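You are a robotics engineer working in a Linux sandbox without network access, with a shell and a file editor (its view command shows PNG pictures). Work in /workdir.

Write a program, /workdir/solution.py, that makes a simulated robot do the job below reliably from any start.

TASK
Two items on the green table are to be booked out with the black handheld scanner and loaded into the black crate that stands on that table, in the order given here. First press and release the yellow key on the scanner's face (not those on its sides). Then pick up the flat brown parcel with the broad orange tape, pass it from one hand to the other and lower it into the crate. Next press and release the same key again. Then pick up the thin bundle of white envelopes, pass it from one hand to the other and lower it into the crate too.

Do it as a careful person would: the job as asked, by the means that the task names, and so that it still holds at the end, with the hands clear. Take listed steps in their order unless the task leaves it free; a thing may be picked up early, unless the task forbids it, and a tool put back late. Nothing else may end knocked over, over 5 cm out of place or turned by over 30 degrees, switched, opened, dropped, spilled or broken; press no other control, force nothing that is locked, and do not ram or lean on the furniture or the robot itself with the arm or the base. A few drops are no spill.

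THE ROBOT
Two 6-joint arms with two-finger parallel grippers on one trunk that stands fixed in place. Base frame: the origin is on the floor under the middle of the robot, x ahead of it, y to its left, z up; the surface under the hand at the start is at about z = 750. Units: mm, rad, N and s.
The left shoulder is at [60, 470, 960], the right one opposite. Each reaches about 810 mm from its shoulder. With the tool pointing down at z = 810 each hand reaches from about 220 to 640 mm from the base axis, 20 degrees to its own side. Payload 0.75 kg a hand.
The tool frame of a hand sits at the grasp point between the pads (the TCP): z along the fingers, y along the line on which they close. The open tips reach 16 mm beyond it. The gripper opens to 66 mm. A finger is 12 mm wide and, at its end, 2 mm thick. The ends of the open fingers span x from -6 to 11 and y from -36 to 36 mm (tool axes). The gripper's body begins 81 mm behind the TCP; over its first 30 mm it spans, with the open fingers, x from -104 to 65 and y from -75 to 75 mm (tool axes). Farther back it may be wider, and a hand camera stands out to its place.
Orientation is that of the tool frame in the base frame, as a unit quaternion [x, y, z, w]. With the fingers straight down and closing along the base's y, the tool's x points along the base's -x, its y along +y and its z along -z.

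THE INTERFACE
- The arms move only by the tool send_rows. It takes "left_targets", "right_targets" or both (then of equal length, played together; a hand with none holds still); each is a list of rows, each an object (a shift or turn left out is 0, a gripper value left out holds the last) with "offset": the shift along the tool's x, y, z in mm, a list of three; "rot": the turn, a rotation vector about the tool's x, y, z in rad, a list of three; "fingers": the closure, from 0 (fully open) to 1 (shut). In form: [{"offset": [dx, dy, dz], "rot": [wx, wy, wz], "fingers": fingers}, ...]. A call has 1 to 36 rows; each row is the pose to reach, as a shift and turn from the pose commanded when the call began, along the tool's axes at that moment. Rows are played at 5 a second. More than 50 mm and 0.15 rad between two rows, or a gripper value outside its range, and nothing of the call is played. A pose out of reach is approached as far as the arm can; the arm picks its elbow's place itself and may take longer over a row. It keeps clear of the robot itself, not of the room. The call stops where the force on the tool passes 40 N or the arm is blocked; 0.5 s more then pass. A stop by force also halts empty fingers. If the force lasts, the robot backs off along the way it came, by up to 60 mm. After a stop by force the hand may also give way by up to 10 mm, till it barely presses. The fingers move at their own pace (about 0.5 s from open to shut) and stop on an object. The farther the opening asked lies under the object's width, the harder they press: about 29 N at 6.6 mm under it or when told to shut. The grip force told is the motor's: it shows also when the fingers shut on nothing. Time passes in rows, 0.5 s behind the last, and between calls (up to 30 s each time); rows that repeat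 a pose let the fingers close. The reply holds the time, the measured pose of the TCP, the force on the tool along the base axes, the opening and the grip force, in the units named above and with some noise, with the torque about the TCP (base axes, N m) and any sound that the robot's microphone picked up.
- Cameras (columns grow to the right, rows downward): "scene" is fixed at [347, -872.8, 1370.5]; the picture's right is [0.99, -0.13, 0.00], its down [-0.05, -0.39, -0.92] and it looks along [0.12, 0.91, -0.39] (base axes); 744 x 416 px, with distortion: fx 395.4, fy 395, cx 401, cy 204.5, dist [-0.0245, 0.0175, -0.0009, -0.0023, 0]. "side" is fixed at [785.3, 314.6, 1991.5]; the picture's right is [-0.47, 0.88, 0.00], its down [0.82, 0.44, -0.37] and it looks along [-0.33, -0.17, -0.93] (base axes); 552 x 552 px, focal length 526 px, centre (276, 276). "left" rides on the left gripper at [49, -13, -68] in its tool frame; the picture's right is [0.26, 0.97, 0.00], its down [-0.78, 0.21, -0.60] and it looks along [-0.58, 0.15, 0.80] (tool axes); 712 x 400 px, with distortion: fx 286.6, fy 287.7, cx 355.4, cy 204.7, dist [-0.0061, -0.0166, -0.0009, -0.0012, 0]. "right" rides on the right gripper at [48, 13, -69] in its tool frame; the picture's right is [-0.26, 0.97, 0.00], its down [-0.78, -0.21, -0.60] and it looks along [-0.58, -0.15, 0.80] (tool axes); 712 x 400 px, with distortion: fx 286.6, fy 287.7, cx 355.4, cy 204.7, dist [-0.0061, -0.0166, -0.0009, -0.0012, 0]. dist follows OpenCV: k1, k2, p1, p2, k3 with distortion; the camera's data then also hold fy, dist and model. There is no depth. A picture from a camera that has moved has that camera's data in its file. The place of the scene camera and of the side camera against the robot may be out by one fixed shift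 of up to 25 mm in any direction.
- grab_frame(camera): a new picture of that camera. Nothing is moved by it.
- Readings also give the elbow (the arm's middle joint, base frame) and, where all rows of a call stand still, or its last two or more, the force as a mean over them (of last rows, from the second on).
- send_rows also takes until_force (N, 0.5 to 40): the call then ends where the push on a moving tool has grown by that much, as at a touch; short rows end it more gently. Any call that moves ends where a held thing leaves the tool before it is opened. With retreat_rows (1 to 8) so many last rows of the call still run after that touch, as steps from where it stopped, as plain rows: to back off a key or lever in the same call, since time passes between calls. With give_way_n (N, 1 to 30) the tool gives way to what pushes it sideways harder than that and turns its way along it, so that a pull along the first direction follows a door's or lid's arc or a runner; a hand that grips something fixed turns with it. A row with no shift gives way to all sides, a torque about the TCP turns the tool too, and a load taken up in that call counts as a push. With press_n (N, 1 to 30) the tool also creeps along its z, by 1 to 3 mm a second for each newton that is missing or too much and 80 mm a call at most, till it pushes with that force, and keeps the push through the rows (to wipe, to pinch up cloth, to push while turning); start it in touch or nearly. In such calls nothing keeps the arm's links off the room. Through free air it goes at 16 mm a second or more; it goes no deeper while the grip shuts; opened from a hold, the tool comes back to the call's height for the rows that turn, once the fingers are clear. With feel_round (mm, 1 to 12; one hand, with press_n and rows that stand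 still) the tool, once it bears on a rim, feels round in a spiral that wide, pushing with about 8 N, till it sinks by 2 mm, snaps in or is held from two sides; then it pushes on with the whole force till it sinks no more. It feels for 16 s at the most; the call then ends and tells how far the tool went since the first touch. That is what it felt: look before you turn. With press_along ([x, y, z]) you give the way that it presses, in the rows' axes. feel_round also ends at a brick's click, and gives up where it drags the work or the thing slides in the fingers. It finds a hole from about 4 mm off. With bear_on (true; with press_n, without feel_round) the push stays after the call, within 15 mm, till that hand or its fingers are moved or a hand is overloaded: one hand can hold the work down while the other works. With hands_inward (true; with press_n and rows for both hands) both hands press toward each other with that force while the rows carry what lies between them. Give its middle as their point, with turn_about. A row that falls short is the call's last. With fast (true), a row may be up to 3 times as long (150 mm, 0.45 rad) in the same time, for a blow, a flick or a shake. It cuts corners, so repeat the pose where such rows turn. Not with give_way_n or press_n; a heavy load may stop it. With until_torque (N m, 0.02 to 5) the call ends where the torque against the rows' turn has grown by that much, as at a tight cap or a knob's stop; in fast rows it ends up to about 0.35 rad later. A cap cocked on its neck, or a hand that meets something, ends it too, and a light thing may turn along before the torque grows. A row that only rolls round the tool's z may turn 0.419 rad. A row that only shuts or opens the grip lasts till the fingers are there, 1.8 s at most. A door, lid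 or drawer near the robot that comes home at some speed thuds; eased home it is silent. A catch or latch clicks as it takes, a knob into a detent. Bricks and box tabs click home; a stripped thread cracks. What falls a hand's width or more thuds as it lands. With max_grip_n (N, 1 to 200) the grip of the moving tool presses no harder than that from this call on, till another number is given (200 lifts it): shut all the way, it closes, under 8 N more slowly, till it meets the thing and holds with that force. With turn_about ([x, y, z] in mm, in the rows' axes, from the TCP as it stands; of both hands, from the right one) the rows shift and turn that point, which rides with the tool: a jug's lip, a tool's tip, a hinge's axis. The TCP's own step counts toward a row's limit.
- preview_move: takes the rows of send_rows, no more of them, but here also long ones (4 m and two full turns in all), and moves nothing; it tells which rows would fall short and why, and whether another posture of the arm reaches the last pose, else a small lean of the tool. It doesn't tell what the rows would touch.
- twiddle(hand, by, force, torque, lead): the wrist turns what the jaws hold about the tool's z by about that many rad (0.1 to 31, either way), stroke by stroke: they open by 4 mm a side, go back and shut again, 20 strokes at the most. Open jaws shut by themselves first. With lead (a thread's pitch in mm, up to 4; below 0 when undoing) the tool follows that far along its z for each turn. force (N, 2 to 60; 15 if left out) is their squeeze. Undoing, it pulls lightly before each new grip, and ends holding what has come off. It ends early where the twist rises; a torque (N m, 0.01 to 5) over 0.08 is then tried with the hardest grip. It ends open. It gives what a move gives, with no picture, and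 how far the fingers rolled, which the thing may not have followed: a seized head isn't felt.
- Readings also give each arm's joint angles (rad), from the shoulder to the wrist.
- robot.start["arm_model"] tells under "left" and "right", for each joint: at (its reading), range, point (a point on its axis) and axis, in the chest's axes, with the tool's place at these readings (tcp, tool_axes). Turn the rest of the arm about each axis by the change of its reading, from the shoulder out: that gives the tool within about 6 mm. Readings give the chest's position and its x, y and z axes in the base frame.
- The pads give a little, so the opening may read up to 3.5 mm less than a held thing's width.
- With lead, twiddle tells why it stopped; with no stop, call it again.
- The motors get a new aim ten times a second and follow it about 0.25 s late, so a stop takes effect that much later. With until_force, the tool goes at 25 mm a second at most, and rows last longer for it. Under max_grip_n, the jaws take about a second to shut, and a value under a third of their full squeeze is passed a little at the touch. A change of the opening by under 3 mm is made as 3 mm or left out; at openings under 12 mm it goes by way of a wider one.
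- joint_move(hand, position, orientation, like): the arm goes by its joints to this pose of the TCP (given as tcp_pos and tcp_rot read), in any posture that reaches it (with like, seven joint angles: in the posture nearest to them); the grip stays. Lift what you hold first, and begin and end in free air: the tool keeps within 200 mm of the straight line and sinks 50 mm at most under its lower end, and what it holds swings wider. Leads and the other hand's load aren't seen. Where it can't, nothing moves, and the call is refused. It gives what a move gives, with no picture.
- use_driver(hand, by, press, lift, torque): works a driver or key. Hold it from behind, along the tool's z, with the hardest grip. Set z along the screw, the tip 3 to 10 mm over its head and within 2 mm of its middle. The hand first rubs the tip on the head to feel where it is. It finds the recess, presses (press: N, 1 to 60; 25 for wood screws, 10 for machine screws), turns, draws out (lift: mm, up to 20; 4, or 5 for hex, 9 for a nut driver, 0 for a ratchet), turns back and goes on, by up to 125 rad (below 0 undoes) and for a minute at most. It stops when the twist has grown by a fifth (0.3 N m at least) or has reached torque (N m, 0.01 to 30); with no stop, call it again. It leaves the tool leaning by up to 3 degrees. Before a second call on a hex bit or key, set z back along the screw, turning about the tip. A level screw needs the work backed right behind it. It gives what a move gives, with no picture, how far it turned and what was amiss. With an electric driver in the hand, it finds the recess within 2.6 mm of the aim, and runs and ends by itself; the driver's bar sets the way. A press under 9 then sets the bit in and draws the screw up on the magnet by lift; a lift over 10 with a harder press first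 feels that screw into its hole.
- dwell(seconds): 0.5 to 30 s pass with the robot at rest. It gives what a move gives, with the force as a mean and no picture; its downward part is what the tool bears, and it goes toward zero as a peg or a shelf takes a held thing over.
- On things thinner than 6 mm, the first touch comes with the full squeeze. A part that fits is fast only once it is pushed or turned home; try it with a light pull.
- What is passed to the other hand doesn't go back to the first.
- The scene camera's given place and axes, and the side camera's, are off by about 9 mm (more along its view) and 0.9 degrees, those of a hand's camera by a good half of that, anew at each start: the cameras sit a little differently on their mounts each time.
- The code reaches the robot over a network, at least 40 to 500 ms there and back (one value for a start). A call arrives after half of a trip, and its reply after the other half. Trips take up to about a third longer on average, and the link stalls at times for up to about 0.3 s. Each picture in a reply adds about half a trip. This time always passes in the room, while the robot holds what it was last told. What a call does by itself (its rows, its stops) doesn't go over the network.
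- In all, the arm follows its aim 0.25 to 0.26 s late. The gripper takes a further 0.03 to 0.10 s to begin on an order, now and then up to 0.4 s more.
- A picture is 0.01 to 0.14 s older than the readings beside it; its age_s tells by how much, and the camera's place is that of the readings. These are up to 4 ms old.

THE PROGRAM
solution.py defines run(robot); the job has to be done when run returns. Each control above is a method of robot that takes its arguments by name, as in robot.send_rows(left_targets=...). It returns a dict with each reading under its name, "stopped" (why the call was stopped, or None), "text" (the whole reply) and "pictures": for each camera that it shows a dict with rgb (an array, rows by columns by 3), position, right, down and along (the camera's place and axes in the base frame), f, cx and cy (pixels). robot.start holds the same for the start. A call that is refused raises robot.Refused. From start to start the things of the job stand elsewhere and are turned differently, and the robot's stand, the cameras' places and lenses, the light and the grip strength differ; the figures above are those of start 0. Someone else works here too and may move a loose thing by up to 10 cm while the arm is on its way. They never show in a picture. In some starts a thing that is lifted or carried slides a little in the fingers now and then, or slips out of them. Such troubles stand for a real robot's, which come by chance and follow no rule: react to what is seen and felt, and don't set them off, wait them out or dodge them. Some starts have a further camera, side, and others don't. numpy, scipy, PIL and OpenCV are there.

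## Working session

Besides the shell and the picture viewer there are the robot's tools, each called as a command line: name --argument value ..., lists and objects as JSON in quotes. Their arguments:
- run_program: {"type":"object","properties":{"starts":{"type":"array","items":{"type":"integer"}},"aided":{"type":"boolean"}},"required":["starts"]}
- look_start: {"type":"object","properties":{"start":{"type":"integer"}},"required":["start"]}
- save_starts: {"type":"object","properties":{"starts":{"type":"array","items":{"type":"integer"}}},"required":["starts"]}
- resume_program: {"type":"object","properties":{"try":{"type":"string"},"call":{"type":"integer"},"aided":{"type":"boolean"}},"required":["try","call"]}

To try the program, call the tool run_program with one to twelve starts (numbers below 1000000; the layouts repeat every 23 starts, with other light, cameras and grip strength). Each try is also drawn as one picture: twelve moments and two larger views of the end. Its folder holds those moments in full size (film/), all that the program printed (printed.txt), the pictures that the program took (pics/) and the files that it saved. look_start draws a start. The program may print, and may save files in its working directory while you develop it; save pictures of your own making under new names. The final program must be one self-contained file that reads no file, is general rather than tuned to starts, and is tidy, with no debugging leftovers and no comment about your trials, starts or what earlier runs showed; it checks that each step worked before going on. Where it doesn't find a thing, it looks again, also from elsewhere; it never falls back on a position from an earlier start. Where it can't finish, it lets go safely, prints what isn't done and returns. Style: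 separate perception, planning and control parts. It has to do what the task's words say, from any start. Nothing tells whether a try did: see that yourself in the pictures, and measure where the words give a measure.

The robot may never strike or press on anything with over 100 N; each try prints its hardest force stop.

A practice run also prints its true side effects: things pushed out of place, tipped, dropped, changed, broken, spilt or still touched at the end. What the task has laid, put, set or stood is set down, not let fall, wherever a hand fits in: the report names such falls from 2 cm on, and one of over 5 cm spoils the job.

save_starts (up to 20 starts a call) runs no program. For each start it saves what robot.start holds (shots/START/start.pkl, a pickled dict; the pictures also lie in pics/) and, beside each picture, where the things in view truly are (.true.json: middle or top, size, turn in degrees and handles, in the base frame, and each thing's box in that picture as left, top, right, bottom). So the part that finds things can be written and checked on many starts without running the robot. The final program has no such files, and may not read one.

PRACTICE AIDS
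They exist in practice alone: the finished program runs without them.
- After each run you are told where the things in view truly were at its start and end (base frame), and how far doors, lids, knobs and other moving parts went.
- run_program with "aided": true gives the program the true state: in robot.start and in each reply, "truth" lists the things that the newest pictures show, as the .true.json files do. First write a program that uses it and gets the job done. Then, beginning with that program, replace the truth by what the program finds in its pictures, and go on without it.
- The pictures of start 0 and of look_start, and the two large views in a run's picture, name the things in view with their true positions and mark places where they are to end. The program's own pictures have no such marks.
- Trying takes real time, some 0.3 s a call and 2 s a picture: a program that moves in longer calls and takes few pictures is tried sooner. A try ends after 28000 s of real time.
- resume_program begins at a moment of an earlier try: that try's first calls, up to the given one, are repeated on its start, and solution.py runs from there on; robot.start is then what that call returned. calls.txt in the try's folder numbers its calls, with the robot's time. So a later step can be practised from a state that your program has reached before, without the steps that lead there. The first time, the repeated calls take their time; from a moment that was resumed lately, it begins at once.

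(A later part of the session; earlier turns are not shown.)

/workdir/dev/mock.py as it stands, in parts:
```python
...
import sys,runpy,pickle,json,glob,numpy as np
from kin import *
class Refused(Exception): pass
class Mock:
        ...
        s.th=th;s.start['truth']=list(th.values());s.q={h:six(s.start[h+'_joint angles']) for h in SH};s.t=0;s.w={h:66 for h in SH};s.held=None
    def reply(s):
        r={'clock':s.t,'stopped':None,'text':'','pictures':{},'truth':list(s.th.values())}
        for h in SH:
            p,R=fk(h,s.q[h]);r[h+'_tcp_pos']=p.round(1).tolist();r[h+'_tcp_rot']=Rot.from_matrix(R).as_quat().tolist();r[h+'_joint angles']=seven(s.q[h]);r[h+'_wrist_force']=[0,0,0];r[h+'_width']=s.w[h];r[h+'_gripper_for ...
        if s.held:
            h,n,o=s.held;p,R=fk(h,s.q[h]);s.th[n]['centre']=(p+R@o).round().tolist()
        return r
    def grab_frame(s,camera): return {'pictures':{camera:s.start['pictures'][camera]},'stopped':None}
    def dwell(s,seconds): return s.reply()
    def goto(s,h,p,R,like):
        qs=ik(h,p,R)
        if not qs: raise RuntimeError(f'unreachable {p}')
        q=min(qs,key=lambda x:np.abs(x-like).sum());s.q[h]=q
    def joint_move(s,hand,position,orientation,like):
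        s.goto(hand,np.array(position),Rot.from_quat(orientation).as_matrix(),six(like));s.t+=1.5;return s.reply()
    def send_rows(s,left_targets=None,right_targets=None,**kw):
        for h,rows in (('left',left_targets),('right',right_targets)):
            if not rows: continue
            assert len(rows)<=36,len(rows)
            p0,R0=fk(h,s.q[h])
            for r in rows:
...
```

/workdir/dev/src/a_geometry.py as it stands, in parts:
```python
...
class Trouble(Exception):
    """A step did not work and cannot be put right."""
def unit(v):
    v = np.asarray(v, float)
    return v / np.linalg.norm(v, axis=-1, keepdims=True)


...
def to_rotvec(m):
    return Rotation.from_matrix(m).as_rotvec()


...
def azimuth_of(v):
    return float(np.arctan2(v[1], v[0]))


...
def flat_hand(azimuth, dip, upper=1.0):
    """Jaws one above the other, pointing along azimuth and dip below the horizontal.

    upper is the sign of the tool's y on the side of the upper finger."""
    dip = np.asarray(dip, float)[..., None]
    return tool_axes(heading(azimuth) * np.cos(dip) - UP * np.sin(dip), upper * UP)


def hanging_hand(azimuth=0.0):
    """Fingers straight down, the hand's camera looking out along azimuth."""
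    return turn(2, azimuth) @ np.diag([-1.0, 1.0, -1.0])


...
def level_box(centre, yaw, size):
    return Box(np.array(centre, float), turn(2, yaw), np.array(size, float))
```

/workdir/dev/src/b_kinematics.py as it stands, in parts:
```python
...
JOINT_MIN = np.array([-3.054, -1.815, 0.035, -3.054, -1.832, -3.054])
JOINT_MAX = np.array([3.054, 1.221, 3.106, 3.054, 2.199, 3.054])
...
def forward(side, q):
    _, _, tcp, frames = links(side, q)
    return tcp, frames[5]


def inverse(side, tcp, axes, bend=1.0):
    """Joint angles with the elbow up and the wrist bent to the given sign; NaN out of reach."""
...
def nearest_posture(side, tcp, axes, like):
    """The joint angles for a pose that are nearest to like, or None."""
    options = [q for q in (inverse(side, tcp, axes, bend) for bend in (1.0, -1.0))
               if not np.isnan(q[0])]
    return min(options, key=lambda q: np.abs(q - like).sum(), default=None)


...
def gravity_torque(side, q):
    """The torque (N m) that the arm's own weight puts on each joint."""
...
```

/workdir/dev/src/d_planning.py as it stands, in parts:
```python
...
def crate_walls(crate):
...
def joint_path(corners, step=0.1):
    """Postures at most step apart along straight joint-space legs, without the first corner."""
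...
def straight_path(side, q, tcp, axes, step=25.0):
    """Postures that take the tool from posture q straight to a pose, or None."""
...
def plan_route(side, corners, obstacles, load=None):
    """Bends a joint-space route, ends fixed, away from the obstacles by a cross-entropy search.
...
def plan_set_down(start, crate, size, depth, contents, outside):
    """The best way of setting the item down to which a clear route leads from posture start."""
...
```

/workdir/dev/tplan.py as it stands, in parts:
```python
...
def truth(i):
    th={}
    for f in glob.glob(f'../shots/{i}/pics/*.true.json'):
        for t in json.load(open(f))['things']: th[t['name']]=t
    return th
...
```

View /tmp/m.png

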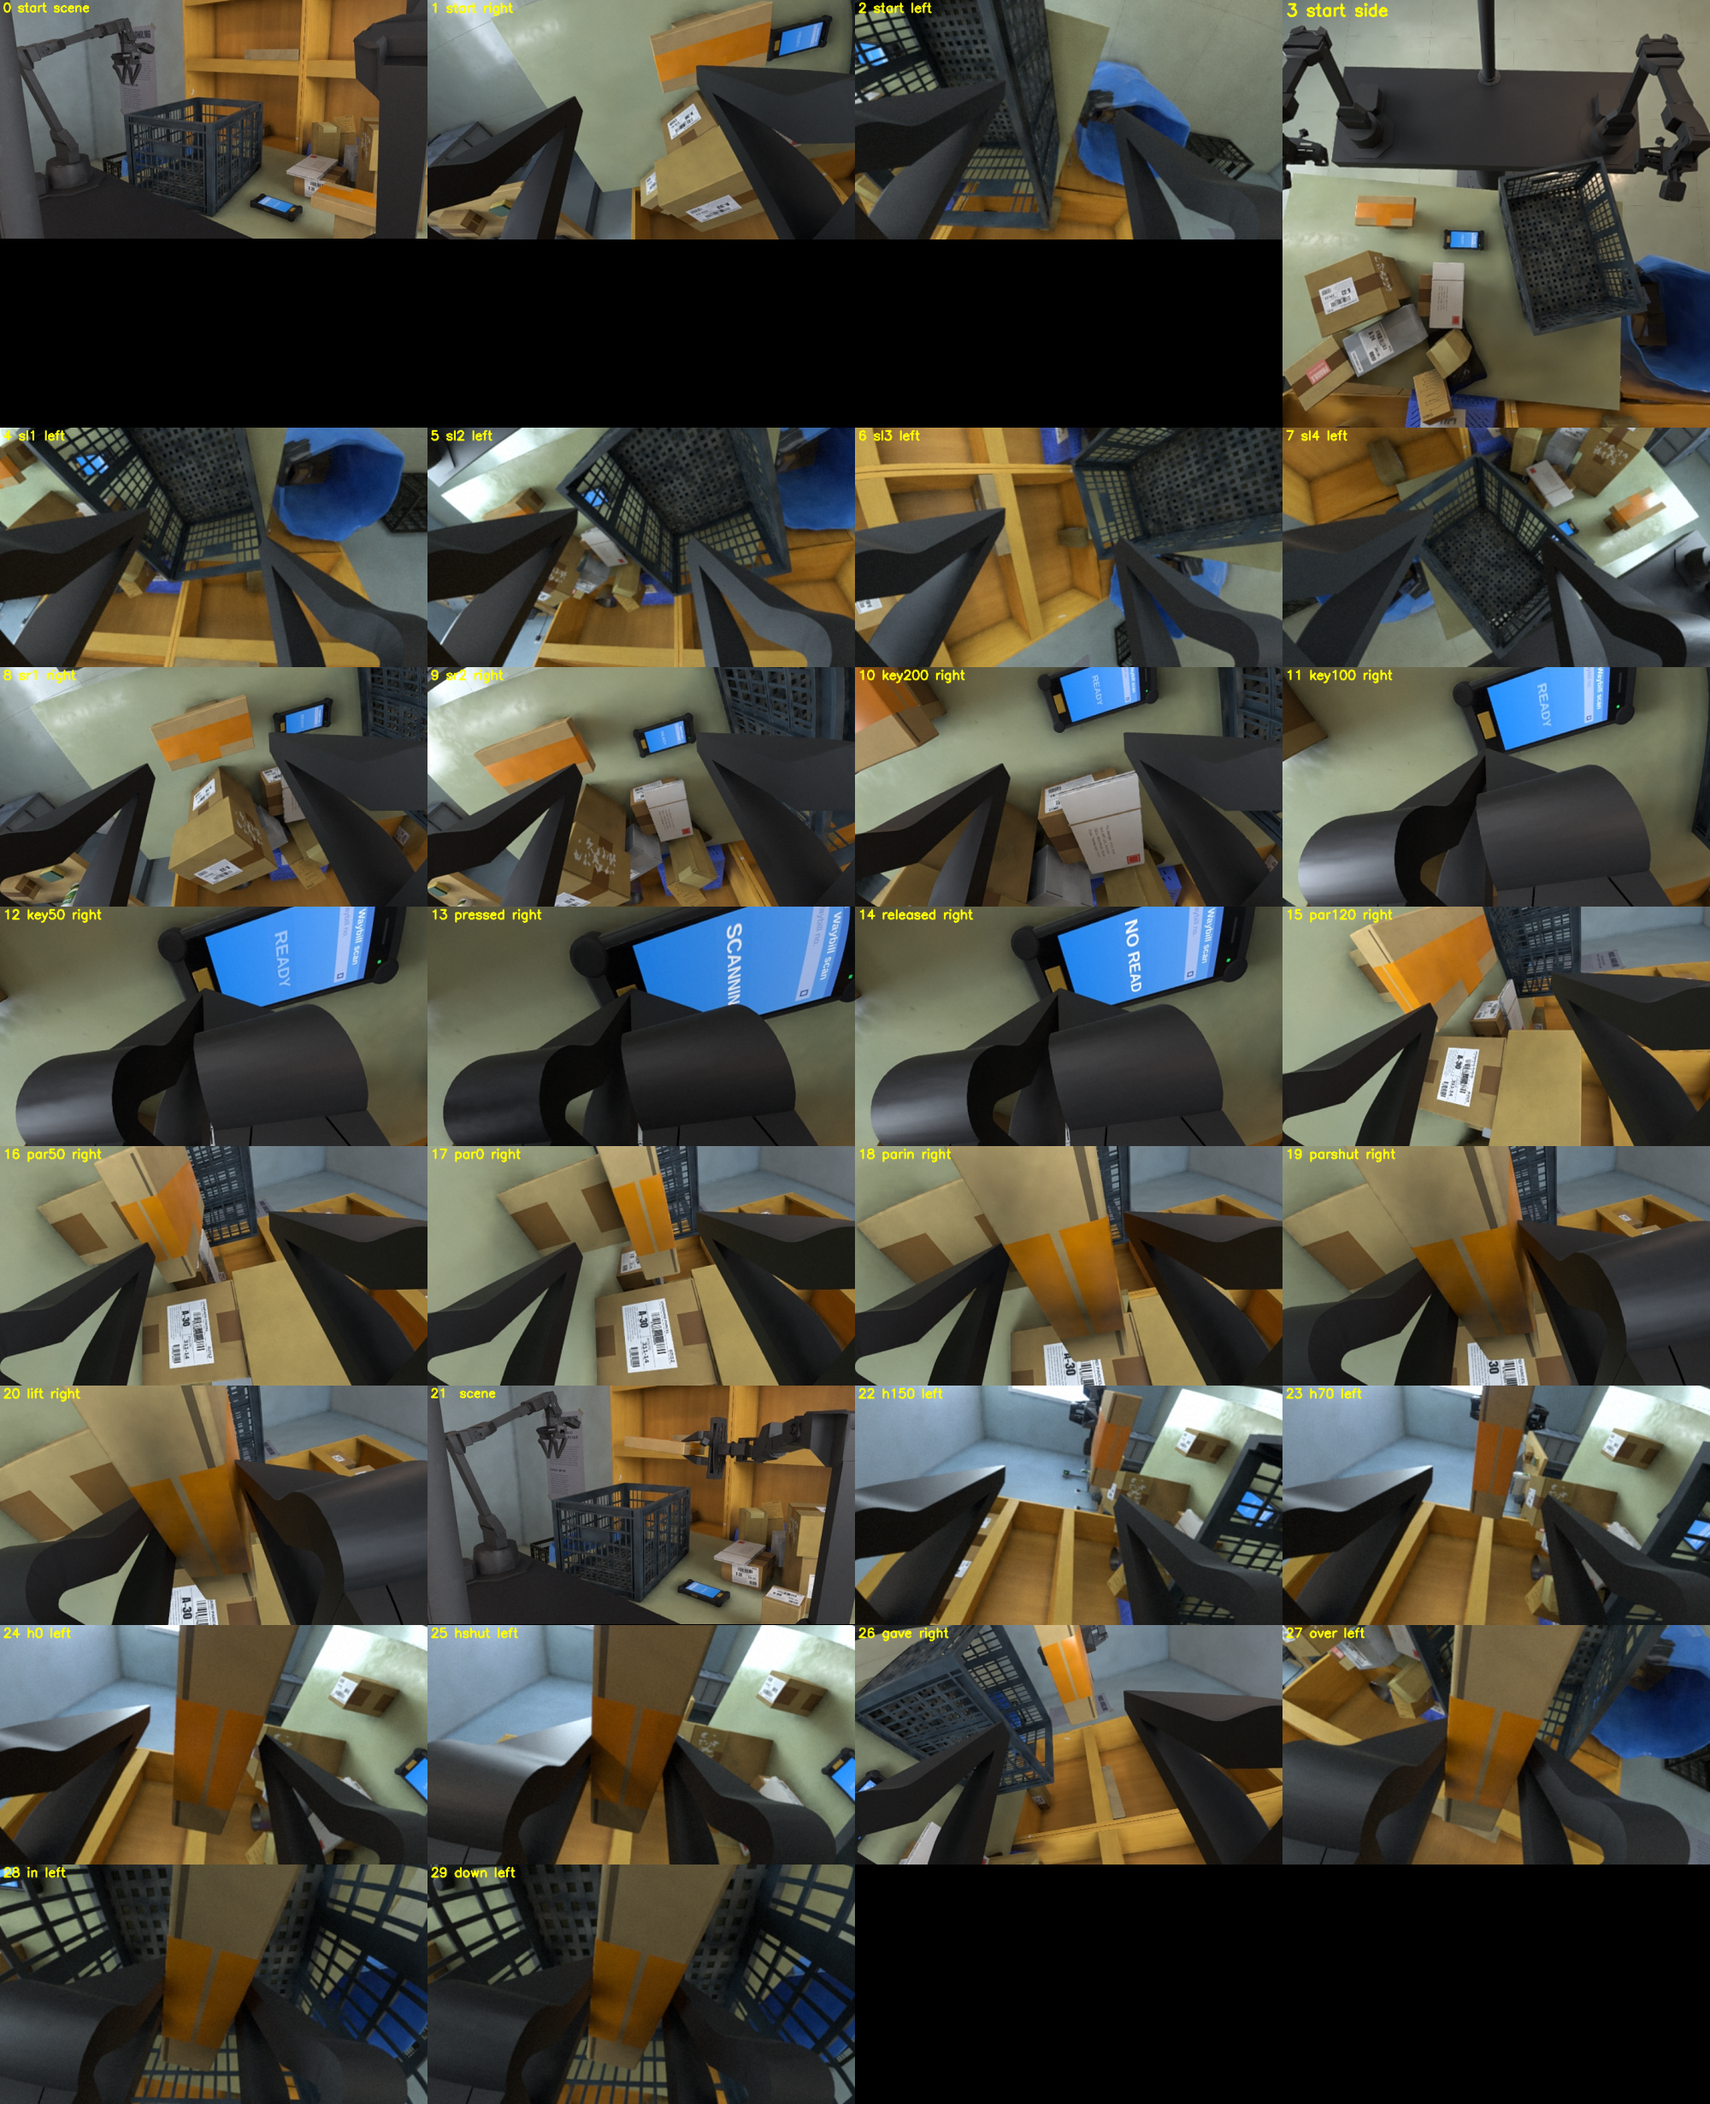

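```bash
cd /workdir/dev; cat > src/e_control.py <<'EOF'
# ======================================================================================
# Control
# ======================================================================================

# A joint comes to rest off its aim: it sags under its load, and friction holds it short.
SAG_PER_TORQUE = np.array([0.0, 3.2, 1.8, 0.0, 0.0, 0.0]) / 1000
STICKING = np.array([4.0, 6.0, 6.0, 3.0, 5.0, 6.0]) / 1000
STICKING_PER_TORQUE = np.array([0.0, 2.2, 1.2, 6.0, 3.0, 0.0]) / 1000
ROW_SHIFT, ROW_TURN, ROWS_PER_CALL = 45.0, 0.135, 36


class Rig:
    """The link to the robot, with its newest readings."""

    def __init__(self, robot):
        self.robot = robot
        self.readings = robot.start
        self.left, self.right = Arm(self, "left"), Arm(self, "right")

    def call(self, control, **arguments):
        self.readings = getattr(self.robot, control)(**arguments)
        return self.readings

    def picture(self, camera):
        return self.robot.grab_frame(camera=camera)["pictures"][camera]


class Arm:
    """One arm, led through joint postures with its sag and friction allowed for."""

    def __init__(self, rig, side):
        self.rig, self.side = rig, side
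        self.aim = self.q

    def reading(self, name):
        return self.rig.readings[f"{self.side}_{name}"]

    @property
    def q(self):
        return np.delete(self.reading("joint angles"), 2)

    @property
    def pose(self):
        return forward(self.side, self.q)

    @property
    def width(self):
        return self.reading("width")

    def aims(self, path):
        """The aims under which the joints pass through the postures of path."""
        before, lag, aims = self.q, self.q - self.aim, []
        for q in path:
            torque = gravity_torque(self.side, q)
            sticking = STICKING + STICKING_PER_TORQUE * np.abs(torque)
            lag = np.where(np.abs(q - before) > 7e-4,
                           SAG_PER_TORQUE * torque - np.sign(q - before) * sticking, lag)
            aims.append(np.clip(q - lag, JOINT_MIN + 0.01, JOINT_MAX - 0.01))
            before = q
        return aims

    def swing(self, q):
        """Goes to a posture by the joints, through free air."""
        aim, = self.aims([q])
        tcp, axes = forward(self.side, aim)
        self.rig.call("joint_move", hand=self.side, position=tcp.tolist(),
                      orientation=Rotation.from_matrix(axes).as_quat().tolist(),
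                      like=np.insert(aim, 2, 0.0).tolist())
        self.aim = aim

    def follow(self, path, fingers=None, **guards):
        """Passes through the postures of path. Returns why it was stopped, or None."""
        aims, heard = [self.aim], []
        for aim in self.aims(path):
            (a, a_axes), (b, b_axes) = forward(self.side, aims[-1]), forward(self.side, aim)
            count = 1 + int(max(np.linalg.norm(b - a) / ROW_SHIFT,
                                np.linalg.norm(to_rotvec(a_axes.T @ b_axes)) / ROW_TURN))
            aims += list(np.linspace(aims[-1], aim, count + 1)[1:])
        for first in range(1, len(aims), ROWS_PER_CALL):
            part = np.array(aims[first - 1:first + ROWS_PER_CALL])
            tcp, axes = forward(self.side, part)
            rows = [{"offset": ((p - tcp[0]) @ axes[0]).tolist(), "rot": to_rotvec(axes[0].T @ r).tolist()}
                    for p, r in zip(tcp[1:], axes[1:])]
            if fingers is not None:
                rows[0]["fingers"] = fingers
            stopped = self.rig.call("send_rows", **{f"{self.side}_targets": rows}, **guards)["stopped"]
            if stopped:
                passed = np.array([part[0]] + joint_path(part, 0.003))
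                gaps = np.linalg.norm(forward(self.side, passed)[0] - self.pose[0], axis=-1)
                self.aim = passed[gaps.argmin()]
                return stopped
            self.aim = part[-1]
        return None

    def line(self, tcp, axes=None, step=25.0, **options):
        """Takes the tool straight to a pose. Returns why it was stopped, or None."""
        path = straight_path(self.side, self.q, np.asarray(tcp, float),
                             self.pose[1] if axes is None else axes, step)
        if path is None:
            raise Trouble(f"the {self.side} hand cannot reach {np.round(tcp)}")
        return self.follow(path, **options)

    def set_fingers(self, closure):
        self.rig.call("send_rows", **{f"{self.side}_targets": [{"fingers": closure}] * 2})
EOF
cat > devlog.py <<'EOF'


# ---- development only: logging proxy ----
import pickle, time
class Logged:
    def __init__(s, robot):
        s.robot = robot; s.start = robot.start; s.Refused = robot.Refused; s.log = []; s.last = robot.start
        s.truth = {}; s.tag = 'start'; s.n = 0; s.see(robot.start)
        for c, P in robot.start['pictures'].items(): s.keep(c, P, robot.start)
    def keep(s, c, P, r):
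        P = dict(P); P['png'] = cv2.imencode('.png', P.pop('rgb'))[1]
        s.log.append((s.tag, c, P, {k: v for k, v in s.last.items() if k not in ('pictures', 'truth', 'text')}, r.get('truth'), dict(s.truth)))
    def see(s, r):
        for t in r.get('truth') or []:
            o = s.truth.get(t['name'])
            if o and (np.linalg.norm(np.subtract(o['centre'], t['centre'])) > 2 or abs(o.get('yaw', 0) - t.get('yaw', 0)) > 1):
                print('      moved', t['name'][:12], o['centre'], '->', t['centre'], t.get('yaw'), t.get('tilt'), t.get('foot_top_z'))
            s.truth[t['name']] = t
    def grab_frame(s, camera):
        s.n += 1
        r = s.robot.grab_frame(camera=camera); print(f'  [{s.n}] pic {len(s.log)} {s.tag} {camera}'); s.see(r); s.keep(camera, r['pictures'][camera], r); return r
    def __getattr__(s, name):
        def f(**kw):
            s.n += 1
            try: r = getattr(s.robot, name)(**kw)
            except s.Refused as e:
                print(f'[{s.n}] REFUSED', name, str(e)[:300]); raise
            s.last = r
            hands = [kw['hand']] if 'hand' in kw else [h for h in ('left', 'right') if h + '_targets' in kw] or ['left', 'right']
            ex = {k: str(v)[:110] for k, v in r.items() if not k.startswith(('left', 'right', 'chest', 'text', 'truth', 'pictures', 'clock', 'stopped in')) and v}
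            for h in hands:
                print(f"[{s.n}] {r['clock']:.1f} {s.tag} {name[:5]} {h[0]} p={r[h+'_tcp_pos']} F={r[h+'_wrist_force']} w={r[h+'_width']}", ex or '')
            s.see(r); return r
        return f
    def save(s): pickle.dump(s.log, open('log.pkl', 'wb'))
_run = run
def run(robot):
    global LOG
    LOG = Logged(robot)
    try: _run(LOG)
    finally: LOG.save()
EOF
cat > p5.py <<'EOF'


PAR='orange-taped parcel';ENV='bundle of envelopes';CR='upper black crate'
D=np.radians
def tag(t): LOG.tag=t
def tbox(n):
    t=LOG.truth[n];return level_box(t['centre'],D(t['yaw']),t['size'])
def post(arm,p,R,like=None): return nearest_posture(arm.side,np.array(p,float),R,arm.q if like is None else like)
def look(rig,c,t):
    tag(t);return rig.picture(c)
def fixed(rig,t):
    for c in ('scene','side'):
        if c in rig.robot.start['pictures']: look(rig,c,t)
def press(rig,mode):
    R=rig.right;H=hanging_hand()
    k=np.array(LOG.truth['front scan key']['centre'])
    R.line(k+[0,0,200],H,35);look(rig,'right','key200')
    k=np.array(LOG.truth['front scan key']['centre'])
    R.line(k+[12,0,100],H,fingers=1);look(rig,'right','key100')
    k=np.array(LOG.truth['front scan key']['centre'])
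    R.line(k+[0,0,45],H,10);look(rig,'right','key45');tag('press')
    if mode==0:
        down=straight_path('right',R.q,k+[0,0,7],H,8);up=straight_path('right',down[-1],k+[0,0,60],H,30)
        R.follow(down+[down[-1]]+up)
    else:
        R.line(k+[0,0,7],H,8);R.line(k+[0,0,60],H,30)
    look(rig,'right','released')
    R.line(k+[0,0,200],H,35,fingers=0)
def handover(rig,name):
    R,L=rig.right,rig.left;half=LOG.truth[name]['size'][0]/2;RL=flat_hand(-np.pi/2,0,-1)
    fixed(rig,'held');tag('toh')
    L.swing(post(L,[340,half+130,1290],RL));look(rig,'left','h150')
    c=np.array(LOG.truth[name]['centre'])
    L.line(c+[0,half+60,15],RL);look(rig,'left','h70')
    t=LOG.truth[name];c=np.array(t['centre']);d=c-R.pose[0];e=c+unit(d)*half
    e[2]=c[2]+(t['foot_top_z'][1]-c[2]-t['size'][2]/2)*np.sign(d[2])*0.6
    L.line(e+[0,45,0],RL);look(rig,'left','h45')
    L.line(e+[0,-28,0],RL,15);look(rig,'left','h0')
    L.set_fingers(1);R.set_fingers(0)
    R.line(R.pose[0]+[0,-120,0]);look(rig,'right','gave');look(rig,'left','took')
    R.line(R.pose[0]+[-30,-130,0],step=40)
def put(rig,name,contents):
    L=rig.left;size=np.array(LOG.truth[name]['size']);crate=tbox(CR)
    p=plan_set_down(L.q,crate,size,30,contents,[]);print('plan',p.resting,p.touch[0],p.finish[0])
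    tag('route');L.follow(joint_path(p.route[:3],.1));look(rig,'left','over');fixed(rig,'over')
    tag('route');L.follow(joint_path([L.q,p.route[3]],.06));look(rig,'left','above')
    tag('touch');L.line(p.touch[0]+[0,0,12],p.touch[1],10);L.line(p.touch[0]-[0,0,8],p.touch[1],5);look(rig,'left','touch')
    L.set_fingers(0);look(rig,'left','opened')
    tag('guide');L.line(*p.finish,step=10);look(rig,'left','finish')
    tag('clear');L.line(*p.clear,step=10);look(rig,'left','clear')
    tag('out');out,gap=plan_route('left',[L.q,p.route[3],p.route[2]],crate_walls(crate));print('gap',gap)
    L.follow(joint_path(out,.1));look(rig,'left','loaded')
    L.swing(np.array([0.45,-0.2,0.8,0,1.6,1.5]));look(rig,'left','loaded2')
    return tbox(name)
def run(robot):
    rig=Rig(robot);R,L=rig.right,rig.left;H=hanging_hand()
    tag('survey')
    L.swing(np.array([0.45,-0.2,0.8,0,1.9,0]));look(rig,'left','sl0')
    L.swing(np.array([0.45,-0.2,0.8,0,1.6,1.5]));look(rig,'left','sl1')
    L.swing(np.array([0.45,-0.2,0.8,0,1.6,2.95]));look(rig,'left','sl2')
    L.swing(np.array([0.45,-0.2,0.8,0,1.6,1.5]))
    R.swing(post(R,[330,-320,1200],H));look(rig,'right','sr1')
    R.swing(post(R,[350,-160,1150],H));look(rig,'right','sr2')
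    press(rig,0)
    tag('topar');R.line([330,-300,1160],H,35);look(rig,'right','par300')
    R.swing(post(R,[310,-430,1230],flat_hand(D(80),D(10))))
    def gp():
        b=tbox(PAR);a=b.axes[:,0]*np.sign(b.axes[1,0]);return b.centre-a*(102-28),a,azimuth_of(a)
    g,a,az=gp();R.line(g-70*a+[0,0,120],flat_hand(az,D(20)));look(rig,'right','par120')
    g,a,az=gp();R.line(g-100*a+[0,0,50],flat_hand(az,0));look(rig,'right','par50')
    g,a,az=gp();R.line(g-70*a,flat_hand(az,0));look(rig,'right','par0')
    g,a,az=gp();R.line(g,flat_hand(az,0),15);look(rig,'right','parin')
    R.set_fingers(1);tag('lift');R.line(g+[0,0,40],flat_hand(az,0),15);look(rig,'right','lift')
    tag('carry');R.line(g+[-20,0,290],flat_hand(D(90),0));R.line([340,-74,1230],flat_hand(D(90),0),35);look(rig,'right','carried')
    if R.width<20: fixed(rig,'lost');return
    handover(rig,PAR)
    if L.width<20: fixed(rig,'lost');return
    cont=[put(rig,PAR,[])]
    tag('back');R.swing(post(R,[330,-300,1180],H,np.array([0,0,1.5,0,1.5,0])));R.swing(post(R,[350,-160,1150],H));look(rig,'right','sr3')
    press(rig,1)
    def ge():
        b=tbox(ENV);a=b.axes[:,0]*np.sign(b.axes[0,0]);return b.centre-a*(112-22),a,azimuth_of(a)
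    look(rig,'right','env200');g,a,az=ge()
    tag('toenv');R.line([380,-200,1130],H,35)
    R.swing(inverse('right',g-110*a+[0,0,280],flat_hand(az,D(25)),-1));look(rig,'right','env280')
    g,a,az=ge();R.line(g-90*a+[0,0,130],flat_hand(az,D(25)));look(rig,'right','env130')
    g,a,az=ge();A=flat_hand(az,D(17));R.line(g-65*A[:,2]+[0,0,5],A);look(rig,'right','env0')
    g,a,az=ge();R.line(g,A,15);look(rig,'right','envin')
    R.set_fingers(1);tag('lift');R.line(g+[-5,0,50],flat_hand(az,D(5)),15);look(rig,'right','elift')
    tag('carry');R.line(g+[-100,-30,320],flat_hand(az,0))
    R.swing(inverse('right',np.array([340,-90,1230.]),flat_hand(D(90),0),-1));look(rig,'right','ecarried')
    if R.width<8: fixed(rig,'lost');return
    handover(rig,ENV)
    if L.width<8: fixed(rig,'lost');return
    put(rig,ENV,cont)
EOF
cat > build.sh <<'EOF'
#!/bin/bash
# build.sh part... -> /workdir/solution.py
cd /workdir/dev; cat "$@" > /workdir/solution.py
EOF
chmod +x build.sh; ./build.sh src/a_geometry.py src/b_kinematics.py src/d_planning.py src/e_control.py p5.py devlog.py; python3 mock.py 6 | head -150
```

```text
[1] 1.5 survey joint l p=[320.0, 343.8, 1357.0] F=[0, 0, 0] w=66 
  [2] pic 4 sl0 left
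[3] 3.0 sl0 joint l p=[351.1, 330.1, 1401.5] F=[0, 0, 0] w=66 
  [4] pic 5 sl1 left
[5] 4.5 sl1 joint l p=[355.7, 326.4, 1398.0] F=[0, 0, 0] w=66 
  [6] pic 6 sl2 left
[7] 6.0 sl2 joint l p=[351.1, 330.1, 1401.5] F=[0, 0, 0] w=66 
[8] 7.5 sl2 joint r p=[329.5, -318.2, 1203.4] F=[0, 0, 0] w=66 
  [9] pic 7 sr1 right
[10] 9.0 sr1 joint r p=[350.7, -157.7, 1154.3] F=[0, 0, 0] w=66 
  [11] pic 8 sr2 right
[12] 10.9 sr2 send_ r p=[464.2, -137.3, 975.9] F=[0, 0, 0] w=66 
  [13] pic 9 key200 right
[14] 12.4 key200 send_ r p=[473.8, -141.1, 869.9] F=[0, 0, 0] w=0 
  [15] pic 10 key100 right
[16] 14.1 key100 send_ r p=[458.7, -137.4, 814.9] F=[0, 0, 0] w=0 
  [17] pic 11 key45 right
[18] 16.4 press send_ r p=[468.6, -134.6, 860.1] F=[0, 0, 0] w=0 
  [19] pic 12 released right
[20] 17.9 released send_ r p=[459.4, -136.8, 999.9] F=[0, 0, 0] w=66 
[21] 20.2 topar send_ r p=[326.8, -304.3, 1173.0] F=[0, 0, 0] w=66 
  [22] pic 13 par300 right
[23] 21.7 par300 joint r p=[305.0, -427.6, 1233.7] F=[0, 0, 0] w=66 
[24] 24.2 par300 send_ r p=[382.9, -495.1, 1010.3] F=[0, 0, 0] w=66 
  [25] pic 14 par120 right
[26] 25.5 par120 send_ r p=[381.9, -526.9, 942.4] F=[0, 0, 0] w=66 
  [27] pic 15 par50 right
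[28] 26.6 par50 send_ r p=[380.4, -492.0, 889.0] F=[0, 0, 0] w=66 
  [29] pic 16 par0 right
[30] 28.1 par0 send_ r p=[382.1, -423.1, 898.7] F=[0, 0, 0] w=66 
  [31] pic 17 parin right
[32] 29.0 parin send_ r p=[382.1, -423.1, 898.7] F=[0, 0, 0] w=31.0 
[33] 30.1 lift send_ r p=[380.0, -425.1, 940.8] F=[0, 0, 0] w=31.0 
  [34] pic 18 lift right
[35] 32.6 carry send_ r p=[355.1, -422.9, 1191.0] F=[0, 0, 0] w=31.0 
[36] 35.3 carry send_ r p=[340.3, -72.4, 1237.5] F=[0, 0, 0] w=31.0 
  [37] pic 19 carried right
  [38] pic 20 held scene
  [39] pic 21 held side
[40] 36.8 toh joint l p=[334.4, 234.1, 1297.2] F=[0, 0, 0] w=66 
  [41] pic 22 h150 left
[42] 38.1 h150 send_ l p=[338.5, 161.7, 1244.8] F=[0, 0, 0] w=66 
  [43] pic 23 h70 left
[44] 40.2 h70 send_ l p=[331.5, 147.2, 1438.0] F=[0, 0, 0] w=66 
  [45] pic 24 h45 left
[46] 41.7 h45 send_ l p=[332.8, 74.9, 1440.5] F=[0, 0, 0] w=66 
  [47] pic 25 h0 left
[48] 42.6 h0 send_ l p=[332.8, 74.9, 1440.5] F=[0, 0, 0] w=0 
[49] 43.5 h0 send_ r p=[340.3, -72.4, 1237.5] F=[0, 0, 0] w=66 
[50] 45.0 h0 send_ r p=[333.7, -195.3, 1243.2] F=[0, 0, 0] w=66 
  [51] pic 26 gave right
  [52] pic 27 took left
[53] 46.3 took send_ r p=[298.1, -325.1, 1244.5] F=[0, 0, 0] w=66 
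  [54] pic 28 lost scene
  [55] pic 29 lost side
```

```bash
cd /workdir/dev; python3 - <<'EOF'
s=open('mock.py').read()
s=s.replace("s.th[n]['centre']=(p+R@o).round().tolist()","s.th[n]=dict(s.th[n]);c=s.th[n]['centre']=(p+R@o).round().tolist();hh=s.th[n]['size'][2]/2;s.th[n]['foot_top_z']=[c[2]-hh,c[2]+hh];r['truth']=list(s.th.values())")
s=s.replace("return {'pictures':{camera:s.start['pictures'][camera]},'stopped':None}","return {'pictures':{camera:s.start['pictures'][camera]},'stopped':None,'truth':list(s.th.values())}")
open('mock.py','w').write(s)
EOF
python3 mock.py 6 | grep -v 'pic\|moved' | tail -n +22; for i in 0 1 2 3 4 5 7 8; do python3 mock.py $i 2>&1 | grep -v 'pic\|moved' | grep 'JUMP\|Error\|Trouble\|gap'; done
```

```text
[40] 36.8 toh joint l p=[334.4, 234.1, 1297.2] F=[0, 0, 0] w=66 
[42] 38.1 h150 send_ l p=[338.5, 161.7, 1244.8] F=[0, 0, 0] w=66 
[44] 38.8 h70 send_ l p=[335.2, 146.3, 1229.7] F=[0, 0, 0] w=66 
[46] 40.3 h45 send_ l p=[335.1, 72.9, 1238.5] F=[0, 0, 0] w=66 
[48] 41.2 h0 send_ l p=[335.1, 72.9, 1238.5] F=[0, 0, 0] w=31.0 
[49] 42.1 h0 send_ r p=[340.3, -72.4, 1237.5] F=[0, 0, 0] w=66 
[50] 43.6 h0 send_ r p=[333.7, -195.3, 1243.2] F=[0, 0, 0] w=66 
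[53] 44.9 took send_ r p=[298.1, -325.1, 1244.5] F=[0, 0, 0] w=66 
plan Box(centre=array([550.16287005, 259.46295848, 771.5       ]), axes=array([[ 0.97437006, -0.22495105,  0.        ],
       [ 0.22495105,  0.97437006,  0.        ],
       [ 0.        ,  0.        ,  1.        ]]), size=array([204., 108.,  31.])) [564.67568029 262.81350473 907.42289047] [470.48010973 241.06674374 844.40500945]
[54] 49.2 route send_ l p=[471.9, 285.8, 1255.3] F=[0, 0, 0] w=31.0 
[58] 53.1 route send_ l p=[564.0, 261.0, 952.1] F=[0, 0, 0] w=31.0 
[60] 54.4 touch send_ l p=[565.5, 264.9, 919.1] F=[0, 0, 0] w=31.0 
[61] 55.7 touch send_ l p=[563.8, 260.9, 899.1] F=[0, 0, 0] w=31.0 
[63] 56.6 touch send_ l p=[563.8, 260.9, 899.1] F=[0, 0, 0] w=66 
[65] 59.3 guide send_ l p=[471.7, 236.7, 861.4] F=[0, 0, 0] w=66 
[67] 60.8 clear send_ l p=[465.3, 234.0, 929.3] F=[0, 0, 0] w=66 
gap 57.178239188043165
[69] 63.9 out send_ l p=[471.4, 284.6, 1255.3] F=[0, 0, 0] w=66 
[71] 65.4 loaded joint l p=[346.4, 329.5, 1405.2] F=[0, 0, 0] w=66 
[73] 66.9 back joint r p=[330.2, -299.1, 1183.7] F=[0, 0, 0] w=66 
[74] 68.4 back joint r p=[348.4, -158.4, 1154.3] F=[0, 0, 0] w=66 
[76] 70.3 sr3 send_ r p=[464.7, -137.9, 975.9] F=[0, 0, 0] w=66 
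[78] 71.8 key200 send_ r p=[473.4, -140.6, 869.9] F=[0, 0, 0] w=0 
[80] 73.5 key100 send_ r p=[458.7, -137.4, 814.9] F=[0, 0, 0] w=0 
[82] 75.0 press send_ r p=[461.3, -140.6, 777.0] F=[0, 0, 0] w=0 
[83] 76.1 press send_ r p=[465.9, -131.4, 860.1] F=[0, 0, 0] w=0 
[85] 77.6 released send_ r p=[462.1, -140.0, 999.9] F=[0, 0, 0] w=66 
[87] 79.3 toenv send_ r p=[374.2, -202.8, 1150.2] F=[0, 0, 0] w=66 
[88] 80.8 toenv joint r p=[460.3, -125.1, 1144.5] F=[0, 0, 0] w=66 
[90] 82.7 env280 send_ r p=[487.0, -121.1, 977.2] F=[0, 0, 0] w=66 
[92] 84.2 env130 send_ r p=[518.1, -118.9, 878.5] F=[0, 0, 0] w=66 
[94] 85.7 env0 send_ r p=[580.1, -117.6, 853.9] F=[0, 0, 0] w=66 
[96] 86.6 envin send_ r p=[580.1, -117.6, 853.9] F=[0, 0, 0] w=14.0 
[97] 87.9 lift send_ r p=[570.6, -117.1, 927.1] F=[0, 0, 0] w=14.0 
[99] 90.8 carry send_ r p=[471.1, -155.1, 1191.4] F=[0, 0, 0] w=14.0 
[100] 92.3 carry joint r p=[335.5, -95.6, 1240.3] F=[0, 0, 0] w=14.0 
[104] 93.8 toh joint l p=[334.5, 243.8, 1296.9] F=[0, 0, 0] w=66 
[106] 95.1 h150 send_ l p=[339.2, 158.7, 1281.8] F=[0, 0, 0] w=66 
[108] 96.0 h70 send_ l p=[343.9, 140.5, 1258.9] F=[0, 0, 0] w=66 
[110] 97.5 h45 send_ l p=[343.3, 67.6, 1265.8] F=[0, 0, 0] w=66 
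[112] 98.4 h0 send_ l p=[343.3, 67.6, 1265.8] F=[0, 0, 0] w=14.0 
[113] 99.3 h0 send_ r p=[335.5, -95.6, 1240.3] F=[0, 0, 0] w=66 
[114] 100.8 h0 send_ r p=[329.0, -217.9, 1244.9] F=[0, 0, 0] w=66 
gap 46.02888086479936
    raise Trouble(f"the {self.side} hand cannot reach {np.round(tcp)}")
<run_path>.Trouble: the right hand cannot reach [ 299. -348. 1245.]
gap 70.58339538249197
    raise Trouble(f"the {self.side} hand cannot reach {np.round(tcp)}")
<run_path>.Trouble: the right hand cannot reach [ 299. -348. 1245.]
gap 49.014791985580786
    raise Trouble(f"the {self.side} hand cannot reach {np.round(tcp)}")
<run_path>.Trouble: the right hand cannot reach [ 297. -348. 1254.]
gap 45.672820354805836
    raise Trouble(f"the {self.side} hand cannot reach {np.round(tcp)}")
<run_path>.Trouble: the right hand cannot reach [ 297. -348. 1254.]
    raise Trouble(f"the {self.side} hand cannot reach {np.round(tcp)}")
<run_path>.Trouble: the right hand cannot reach [ 310. -474. 1180.]
    raise Trouble(f"the {self.side} hand cannot reach {np.round(tcp)}")
<run_path>.Trouble: the right hand cannot reach [ 310. -474. 1180.]
    raise Trouble(f"the {self.side} hand cannot reach {np.round(tcp)}")
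<run_path>.Trouble: the right hand cannot reach [ 310. -474. 1180.]
gap 40.027180600730446
    raise Trouble(f"the {self.side} hand cannot reach {np.round(tcp)}")
<run_path>.Trouble: the right hand cannot reach [ 299. -348. 1254.]Traceback (most recent call last):
  File "/workdir/dev/mock.py", line 45, in <module>
    for i in sys.argv[1:]: runpy.run_path('/workdir/solution.py')['run'](Mock(int(i)))
                           ~~~~~~~~~~~~~~~~~~~~~~~~~~~~~~~~~~~~~~~~~~~~~^^^^^^^^^^^^^^
  File "/workdir/solution.py", line 656, in run
    try: _run(LOG)
         ~~~~^^^^^
  File "/workdir/solution.py", line 614, in run
    handover(rig,ENV)
    ~~~~~~~~^^^^^^^^^
  File "/workdir/solution.py", line 562, in handover
    R.line(R.pose[0]+[-30,-130,0],step=40)
    ~~~~~~^^^^^^^^^^^^^^^^^^^^^^^^^^^^^^^^
  File "/workdir/solution.py", line 517, in line
    raise Trouble(f"the {self.side} hand cannot reach {np.round(tcp)}")
<run_path>.Trouble: the right hand cannot reach [ 299. -348. 1245.]
```

```bash
cd /workdir/dev; python3 - <<'EOF'
import json,glob
names={}
for i in range(23):
    th={}
    for f in glob.glob(f'../shots/{i}/pics/*.true.json'):
        for t in json.load(open(f))['things']: th[t['name']]=t
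    k=th['front scan key']['centre'] if 'front scan key' in th else None
    c=th['upper black crate']
    print(i,k,c['centre'][:2],c['yaw'],th.get('orange-taped parcel',{}).get('centre'),th.get('orange-taped parcel',{}).get('yaw'),th.get('bundle of envelopes',{}).get('centre'),th.get('bundle of envelopes',{}).get('yaw'),th.get('handheld scanner',{}).get('yaw'))
    for n,t in th.items():
        if k and 'size' in t: names.setdefault(n,set()).add((tuple(round(a-b) for a,b in zip(t['centre'],[k[0]-460,k[1]+139,0])),tuple(t['size']),t['yaw']))
for n,v in names.items(): print(n,list(v)[:3])
EOF
```

```text
0 [460.0, -139.0, 770.0] [646.0, 295.0] -31.0 [380.0, -350.0, 890.0] -90.0 [666.0, -120.0, 848.0] 0.0 None
1 [410.0, -89.0, 770.0] [573.0, 378.0] -95.0 [330.0, -300.0, 890.0] -90.0 [616.0, -70.0, 848.0] 0.0 None
2 [460.0, -189.0, 770.0] [520.0, 222.0] 18.0 [380.0, -400.0, 890.0] -90.0 [666.0, -170.0, 848.0] 0.0 None
3 [460.0, -189.0, 770.0] [657.0, 271.0] 149.0 [380.0, -400.0, 890.0] -90.0 [666.0, -170.0, 848.0] 0.0 None
4 [410.0, -189.0, 770.0] [592.0, 268.0] -16.0 [330.0, -400.0, 890.0] -90.0 [616.0, -170.0, 848.0] 0.0 None
5 [410.0, -189.0, 770.0] [631.0, 147.0] 0.0 [330.0, -400.0, 890.0] -90.0 [616.0, -170.0, 848.0] 0.0 None
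6 [460.0, -139.0, 770.0] [489.0, 271.0] 13.0 [380.0, -350.0, 890.0] -90.0 [666.0, -120.0, 848.0] 0.0 None
7 [410.0, -189.0, 770.0] [504.0, 282.0] 7.0 [330.0, -400.0, 890.0] -90.0 [616.0, -170.0, 848.0] 0.0 None
8 [410.0, -139.0, 770.0] [578.0, 312.0] -90.0 [330.0, -350.0, 890.0] -90.0 [616.0, -120.0, 848.0] 0.0 None
9 [460.0, -139.0, 770.0] [559.0, 306.0] 1.0 [380.0, -350.0, 890.0] -90.0 [666.0, -120.0, 848.0] 0.0 None
10 [460.0, -189.0, 770.0] [589.0, 272.0] 171.0 [380.0, -400.0, 890.0] -90.0 [666.0, -170.0, 848.0] 0.0 None
11 [460.0, -189.0, 770.0] [655.0, 256.0] -28.0 [380.0, -400.0, 890.0] -90.0 [666.0, -170.0, 848.0] 0.0 None
12 [410.0, -189.0, 770.0] [525.0, 228.0] -162.0 [330.0, -400.0, 890.0] -90.0 [616.0, -170.0, 848.0] 0.0 None
13 [460.0, -139.0, 770.0] [677.0, 257.0] -168.0 [380.0, -350.0, 890.0] -90.0 [666.0, -120.0, 848.0] 0.0 None
14 [460.0, -139.0, 770.0] [489.0, 225.0] 176.0 [380.0, -350.0, 890.0] -90.0 [666.0, -120.0, 848.0] 0.0 None
15 [410.0, -89.0, 770.0] [601.0, 360.0] 158.0 [330.0, -300.0, 890.0] -90.0 [616.0, -70.0, 848.0] 0.0 None
16 [460.0, -139.0, 770.0] [635.0, 310.0] 107.0 [380.0, -350.0, 890.0] -90.0 [666.0, -120.0, 848.0] 0.0 None
17 [460.0, -189.0, 770.0] [521.0, 275.0] -178.0 [380.0, -400.0, 890.0] -90.0 [666.0, -170.0, 848.0] 0.0 None
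18 [460.0, -139.0, 770.0] [552.0, 323.0] -103.0 [380.0, -350.0, 890.0] -90.0 [666.0, -120.0, 848.0] 0.0 None
19 [460.0, -189.0, 770.0] [608.0, 316.0] -169.0 [380.0, -400.0, 890.0] -90.0 [666.0, -170.0, 848.0] 0.0 None
20 [460.0, -189.0, 770.0] [500.0, 176.0] -3.0 [380.0, -400.0, 890.0] -90.0 [666.0, -170.0, 848.0] 0.0 None
21 [460.0, -139.0, 770.0] [606.0, 356.0] 173.0 [380.0, -350.0, 890.0] -90.0 [666.0, -120.0, 848.0] 0.0 None
22 [460.0, -139.0, 770.0] [622.0, 318.0] 111.0 [380.0, -350.0, 890.0] -90.0 [666.0, -120.0, 848.0] 0.0 None
orange-taped parcel [((380, -350, 890), (204.0, 108.0, 31.0), -90.0)]
upper black crate [((520, 272, 901), (482.0, 338.0, 302.0), 18.0), ((655, 306, 901), (482.0, 338.0, 302.0), -28.0), ((628, 312, 901), (482.0, 338.0, 302.0), -90.0)]
bundle of envelopes [((666, -120, 848), (224.0, 114.0, 14.0), 0.0)]
small upright parcel [((380, -350, 812), (85.0, 85.0, 125.0), -90.0)]
big parcel [((658, -388, 988), (200.0, 190.0, 120.0), -66.0)]
square parcel [((646, -374, 839), (150.0, 168.0, 178.0), -60.0)]
```

```bash
cd /workdir/dev; python3 - <<'EOF'
s=open('mock.py').read()
s=s.replace("        q=min(qs,key=lambda x:np.abs(x-like).sum());s.q[h]=q\n","""        q=min(qs,key=lambda x:np.abs(x-like).sum())
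        G=s.G;qq=np.linspace(s.q[h],q,12 if np.abs(q-s.q[h]).max()>.2 else 2);load=None
        if s.held and s.held[0]==h: load=G['load_balls'](s.th[s.held[1]]['size'],28)
        for n,bs in s.obst.items():
            g=G['clearance'](h,qq,bs,load).min()
            if g<25 and g<s.worst.get((h,n),99)-4: s.worst[h,n]=g;print('CLOSE',h,n,round(g),p.round())
        s.q[h]=q
""")
s=s.replace("    def reply(s):\n","""        G=s.G={};exec(''.join(open(f'/workdir/dev/src/{n}.py').read() for n in ('a_geometry','b_kinematics','d_planning')),G);lb=G['level_box'];c=th['upper black crate']
        o=np.array(th['front scan key']['centre'])-[460,-139,770];s.worst={}
        s.obst={'crate':G['crate_walls'](lb(c['centre'],np.radians(c['yaw']),c['size'])),'big':[lb(o+[658,-388,988],-1.152,[200,190,120]),lb(o+[646,-374,839],-1.047,[150,168,178])],
          'tall':[lb(o+[842,-93,860],0,[130,130,222])],'scanner':[lb(o+[460,-80,760],0,[80,160,21])],'table':[lb([700,0,700],0,[1000,1500,100])],'upright':[lb(o+[380,-350,812],0,[85,85,125])],'heldp':[lb(o+[670,-150,795],0,[147,145,91])]}
    def reply(s):
""",1)
s=s.replace("from kin import *","sys.path.insert(0,'/workdir/dev')\nfrom kin import *")
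open('mock.py','w').write(s)
s=open('p5.py').read()
s=s.replace("    R.line(R.pose[0]+[-30,-130,0],step=40)\n","    R.swing(post(R,[330,-330,1200],hanging_hand(),np.array([0,0,1.5,0,1.5,0])))\n")
s=s.replace("R.line(g+[-20,0,290],flat_hand(D(90),0));","R.line([min(g[0],360),g[1]+130,1180],flat_hand(D(90),0),35);")
s=s.replace("R.swing(post(R,[330,-300,1180],H,np.array([0,0,1.5,0,1.5,0])));","")
s=s.replace("    R.swing(post(R,[310,-430,1230],flat_hand(D(80),D(10))))\n","    R.swing(post(R,[330,-400,1170],flat_hand(D(80),D(35))))\n")
open('p5.py','w').write(s)
EOF
./build.sh src/a_geometry.py src/b_kinematics.py src/d_planning.py src/e_control.py p5.py devlog.py;for i in 0 1 2 4 5 7 8 11 20; do echo == $i; python3 mock.py $i 2>&1 | grep -v 'pic\|moved' | grep 'JUMP\|Error\|Trouble\|CLOSE' | grep -v 'scanner -\|table'; done
```

```text
== 0
CLOSE right scanner 20 [ 460. -139.  807.]
CLOSE right scanner 12 [ 461. -140.  800.]
CLOSE right scanner 5 [ 461. -140.  792.]
CLOSE right upright 14 [ 382. -423.  899.]
CLOSE right upright 3 [ 382. -423.  899.]
CLOSE right heldp 21 [ 568. -117.  860.]
CLOSE right heldp 10 [ 580. -118.  854.]
CLOSE right tall 3 [ 580. -118.  854.]
CLOSE right heldp -28 [ 580. -118.  854.]
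== 1
CLOSE right scanner 20 [410. -89. 807.]
CLOSE right scanner 12 [411. -90. 800.]
CLOSE right scanner 5 [411. -90. 792.]
CLOSE right upright 14 [ 331. -373.  896.]
CLOSE right upright 0 [ 331. -373.  896.]
CLOSE right heldp 22 [518. -67. 860.]
CLOSE right heldp 10 [530. -67. 854.]
CLOSE right tall 3 [530. -67. 854.]
CLOSE right heldp -29 [530. -67. 854.]
== 2
CLOSE right scanner 19 [ 460. -190.  807.]
CLOSE right scanner 12 [ 460. -190.  799.]
CLOSE right scanner 4 [ 460. -190.  792.]
CLOSE right upright 15 [ 382. -473.  899.]
CLOSE right upright 3 [ 382. -473.  899.]
CLOSE right heldp 21 [ 568. -168.  859.]
CLOSE right heldp 10 [ 580. -168.  853.]
CLOSE right tall 3 [ 580. -168.  853.]
CLOSE right heldp -29 [ 580. -168.  853.]
== 4
CLOSE right scanner 19 [ 410. -190.  806.]
CLOSE right scanner 11 [ 410. -190.  799.]
CLOSE right scanner 4 [ 410. -190.  791.]
CLOSE right upright 15 [ 332. -473.  897.]
CLOSE right upright 0 [ 332. -473.  897.]
CLOSE right heldp 22 [ 518. -167.  857.]
CLOSE right heldp 10 [ 530. -168.  852.]
CLOSE right tall 3 [ 530. -168.  852.]
CLOSE right heldp -31 [ 530. -168.  852.]
== 5
CLOSE right scanner 19 [ 410. -190.  806.]
CLOSE right scanner 11 [ 410. -190.  799.]
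CLOSE right scanner 4 [ 410. -190.  791.]
CLOSE right upright 15 [ 332. -473.  897.]
CLOSE right upright 0 [ 332. -473.  897.]
CLOSE left crate 25 [602. 132. 908.]
CLOSE left crate 19 [601. 131. 900.]
CLOSE right heldp 22 [ 518. -167.  857.]
CLOSE right heldp 10 [ 530. -168.  852.]
CLOSE right tall 3 [ 530. -168.  852.]
CLOSE right heldp -31 [ 530. -168.  852.]
== 7
CLOSE right scanner 19 [ 410. -190.  806.]
CLOSE right scanner 11 [ 410. -190.  799.]
CLOSE right scanner 4 [ 410. -190.  791.]
CLOSE right upright 15 [ 332. -473.  897.]
CLOSE right upright 0 [ 332. -473.  897.]
CLOSE right heldp 22 [ 518. -167.  857.]
CLOSE right heldp 10 [ 530. -168.  852.]
CLOSE right tall 3 [ 530. -168.  852.]
CLOSE right heldp -31 [ 530. -168.  852.]
CLOSE left crate 24 [430. 267. 964.]
== 8
CLOSE right scanner 19 [ 410. -140.  807.]
CLOSE right scanner 12 [ 410. -140.  799.]
CLOSE right scanner 4 [ 411. -140.  792.]
CLOSE right upright 14 [ 332. -423.  896.]
CLOSE right upright 0 [ 332. -423.  896.]
CLOSE right heldp 22 [ 518. -117.  858.]
CLOSE right heldp 10 [ 530. -117.  853.]
CLOSE right tall 3 [ 530. -117.  853.]
CLOSE right heldp -30 [ 530. -117.  853.]
== 11
CLOSE right scanner 19 [ 460. -190.  807.]
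CLOSE right scanner 12 [ 460. -190.  799.]
CLOSE right scanner 4 [ 460. -190.  792.]
CLOSE right upright 15 [ 382. -473.  899.]
CLOSE right upright 3 [ 382. -473.  899.]
CLOSE left crate 24 [651. 229. 904.]
CLOSE right heldp 21 [ 568. -168.  859.]
CLOSE right heldp 10 [ 580. -168.  853.]
CLOSE right tall 3 [ 580. -168.  853.]
CLOSE right heldp -29 [ 580. -168.  853.]
== 20
CLOSE right scanner 19 [ 460. -190.  807.]
CLOSE right scanner 12 [ 460. -190.  799.]
CLOSE right scanner 4 [ 460. -190.  792.]
CLOSE right upright 15 [ 382. -473.  899.]
CLOSE right upright 3 [ 382. -473.  899.]
CLOSE right heldp 21 [ 568. -168.  859.]
CLOSE right heldp 10 [ 580. -168.  853.]
CLOSE right tall 3 [ 580. -168.  853.]
CLOSE right heldp -29 [ 580. -168.  853.]
CLOSE left crate 15 [589. 174. 972.]
```

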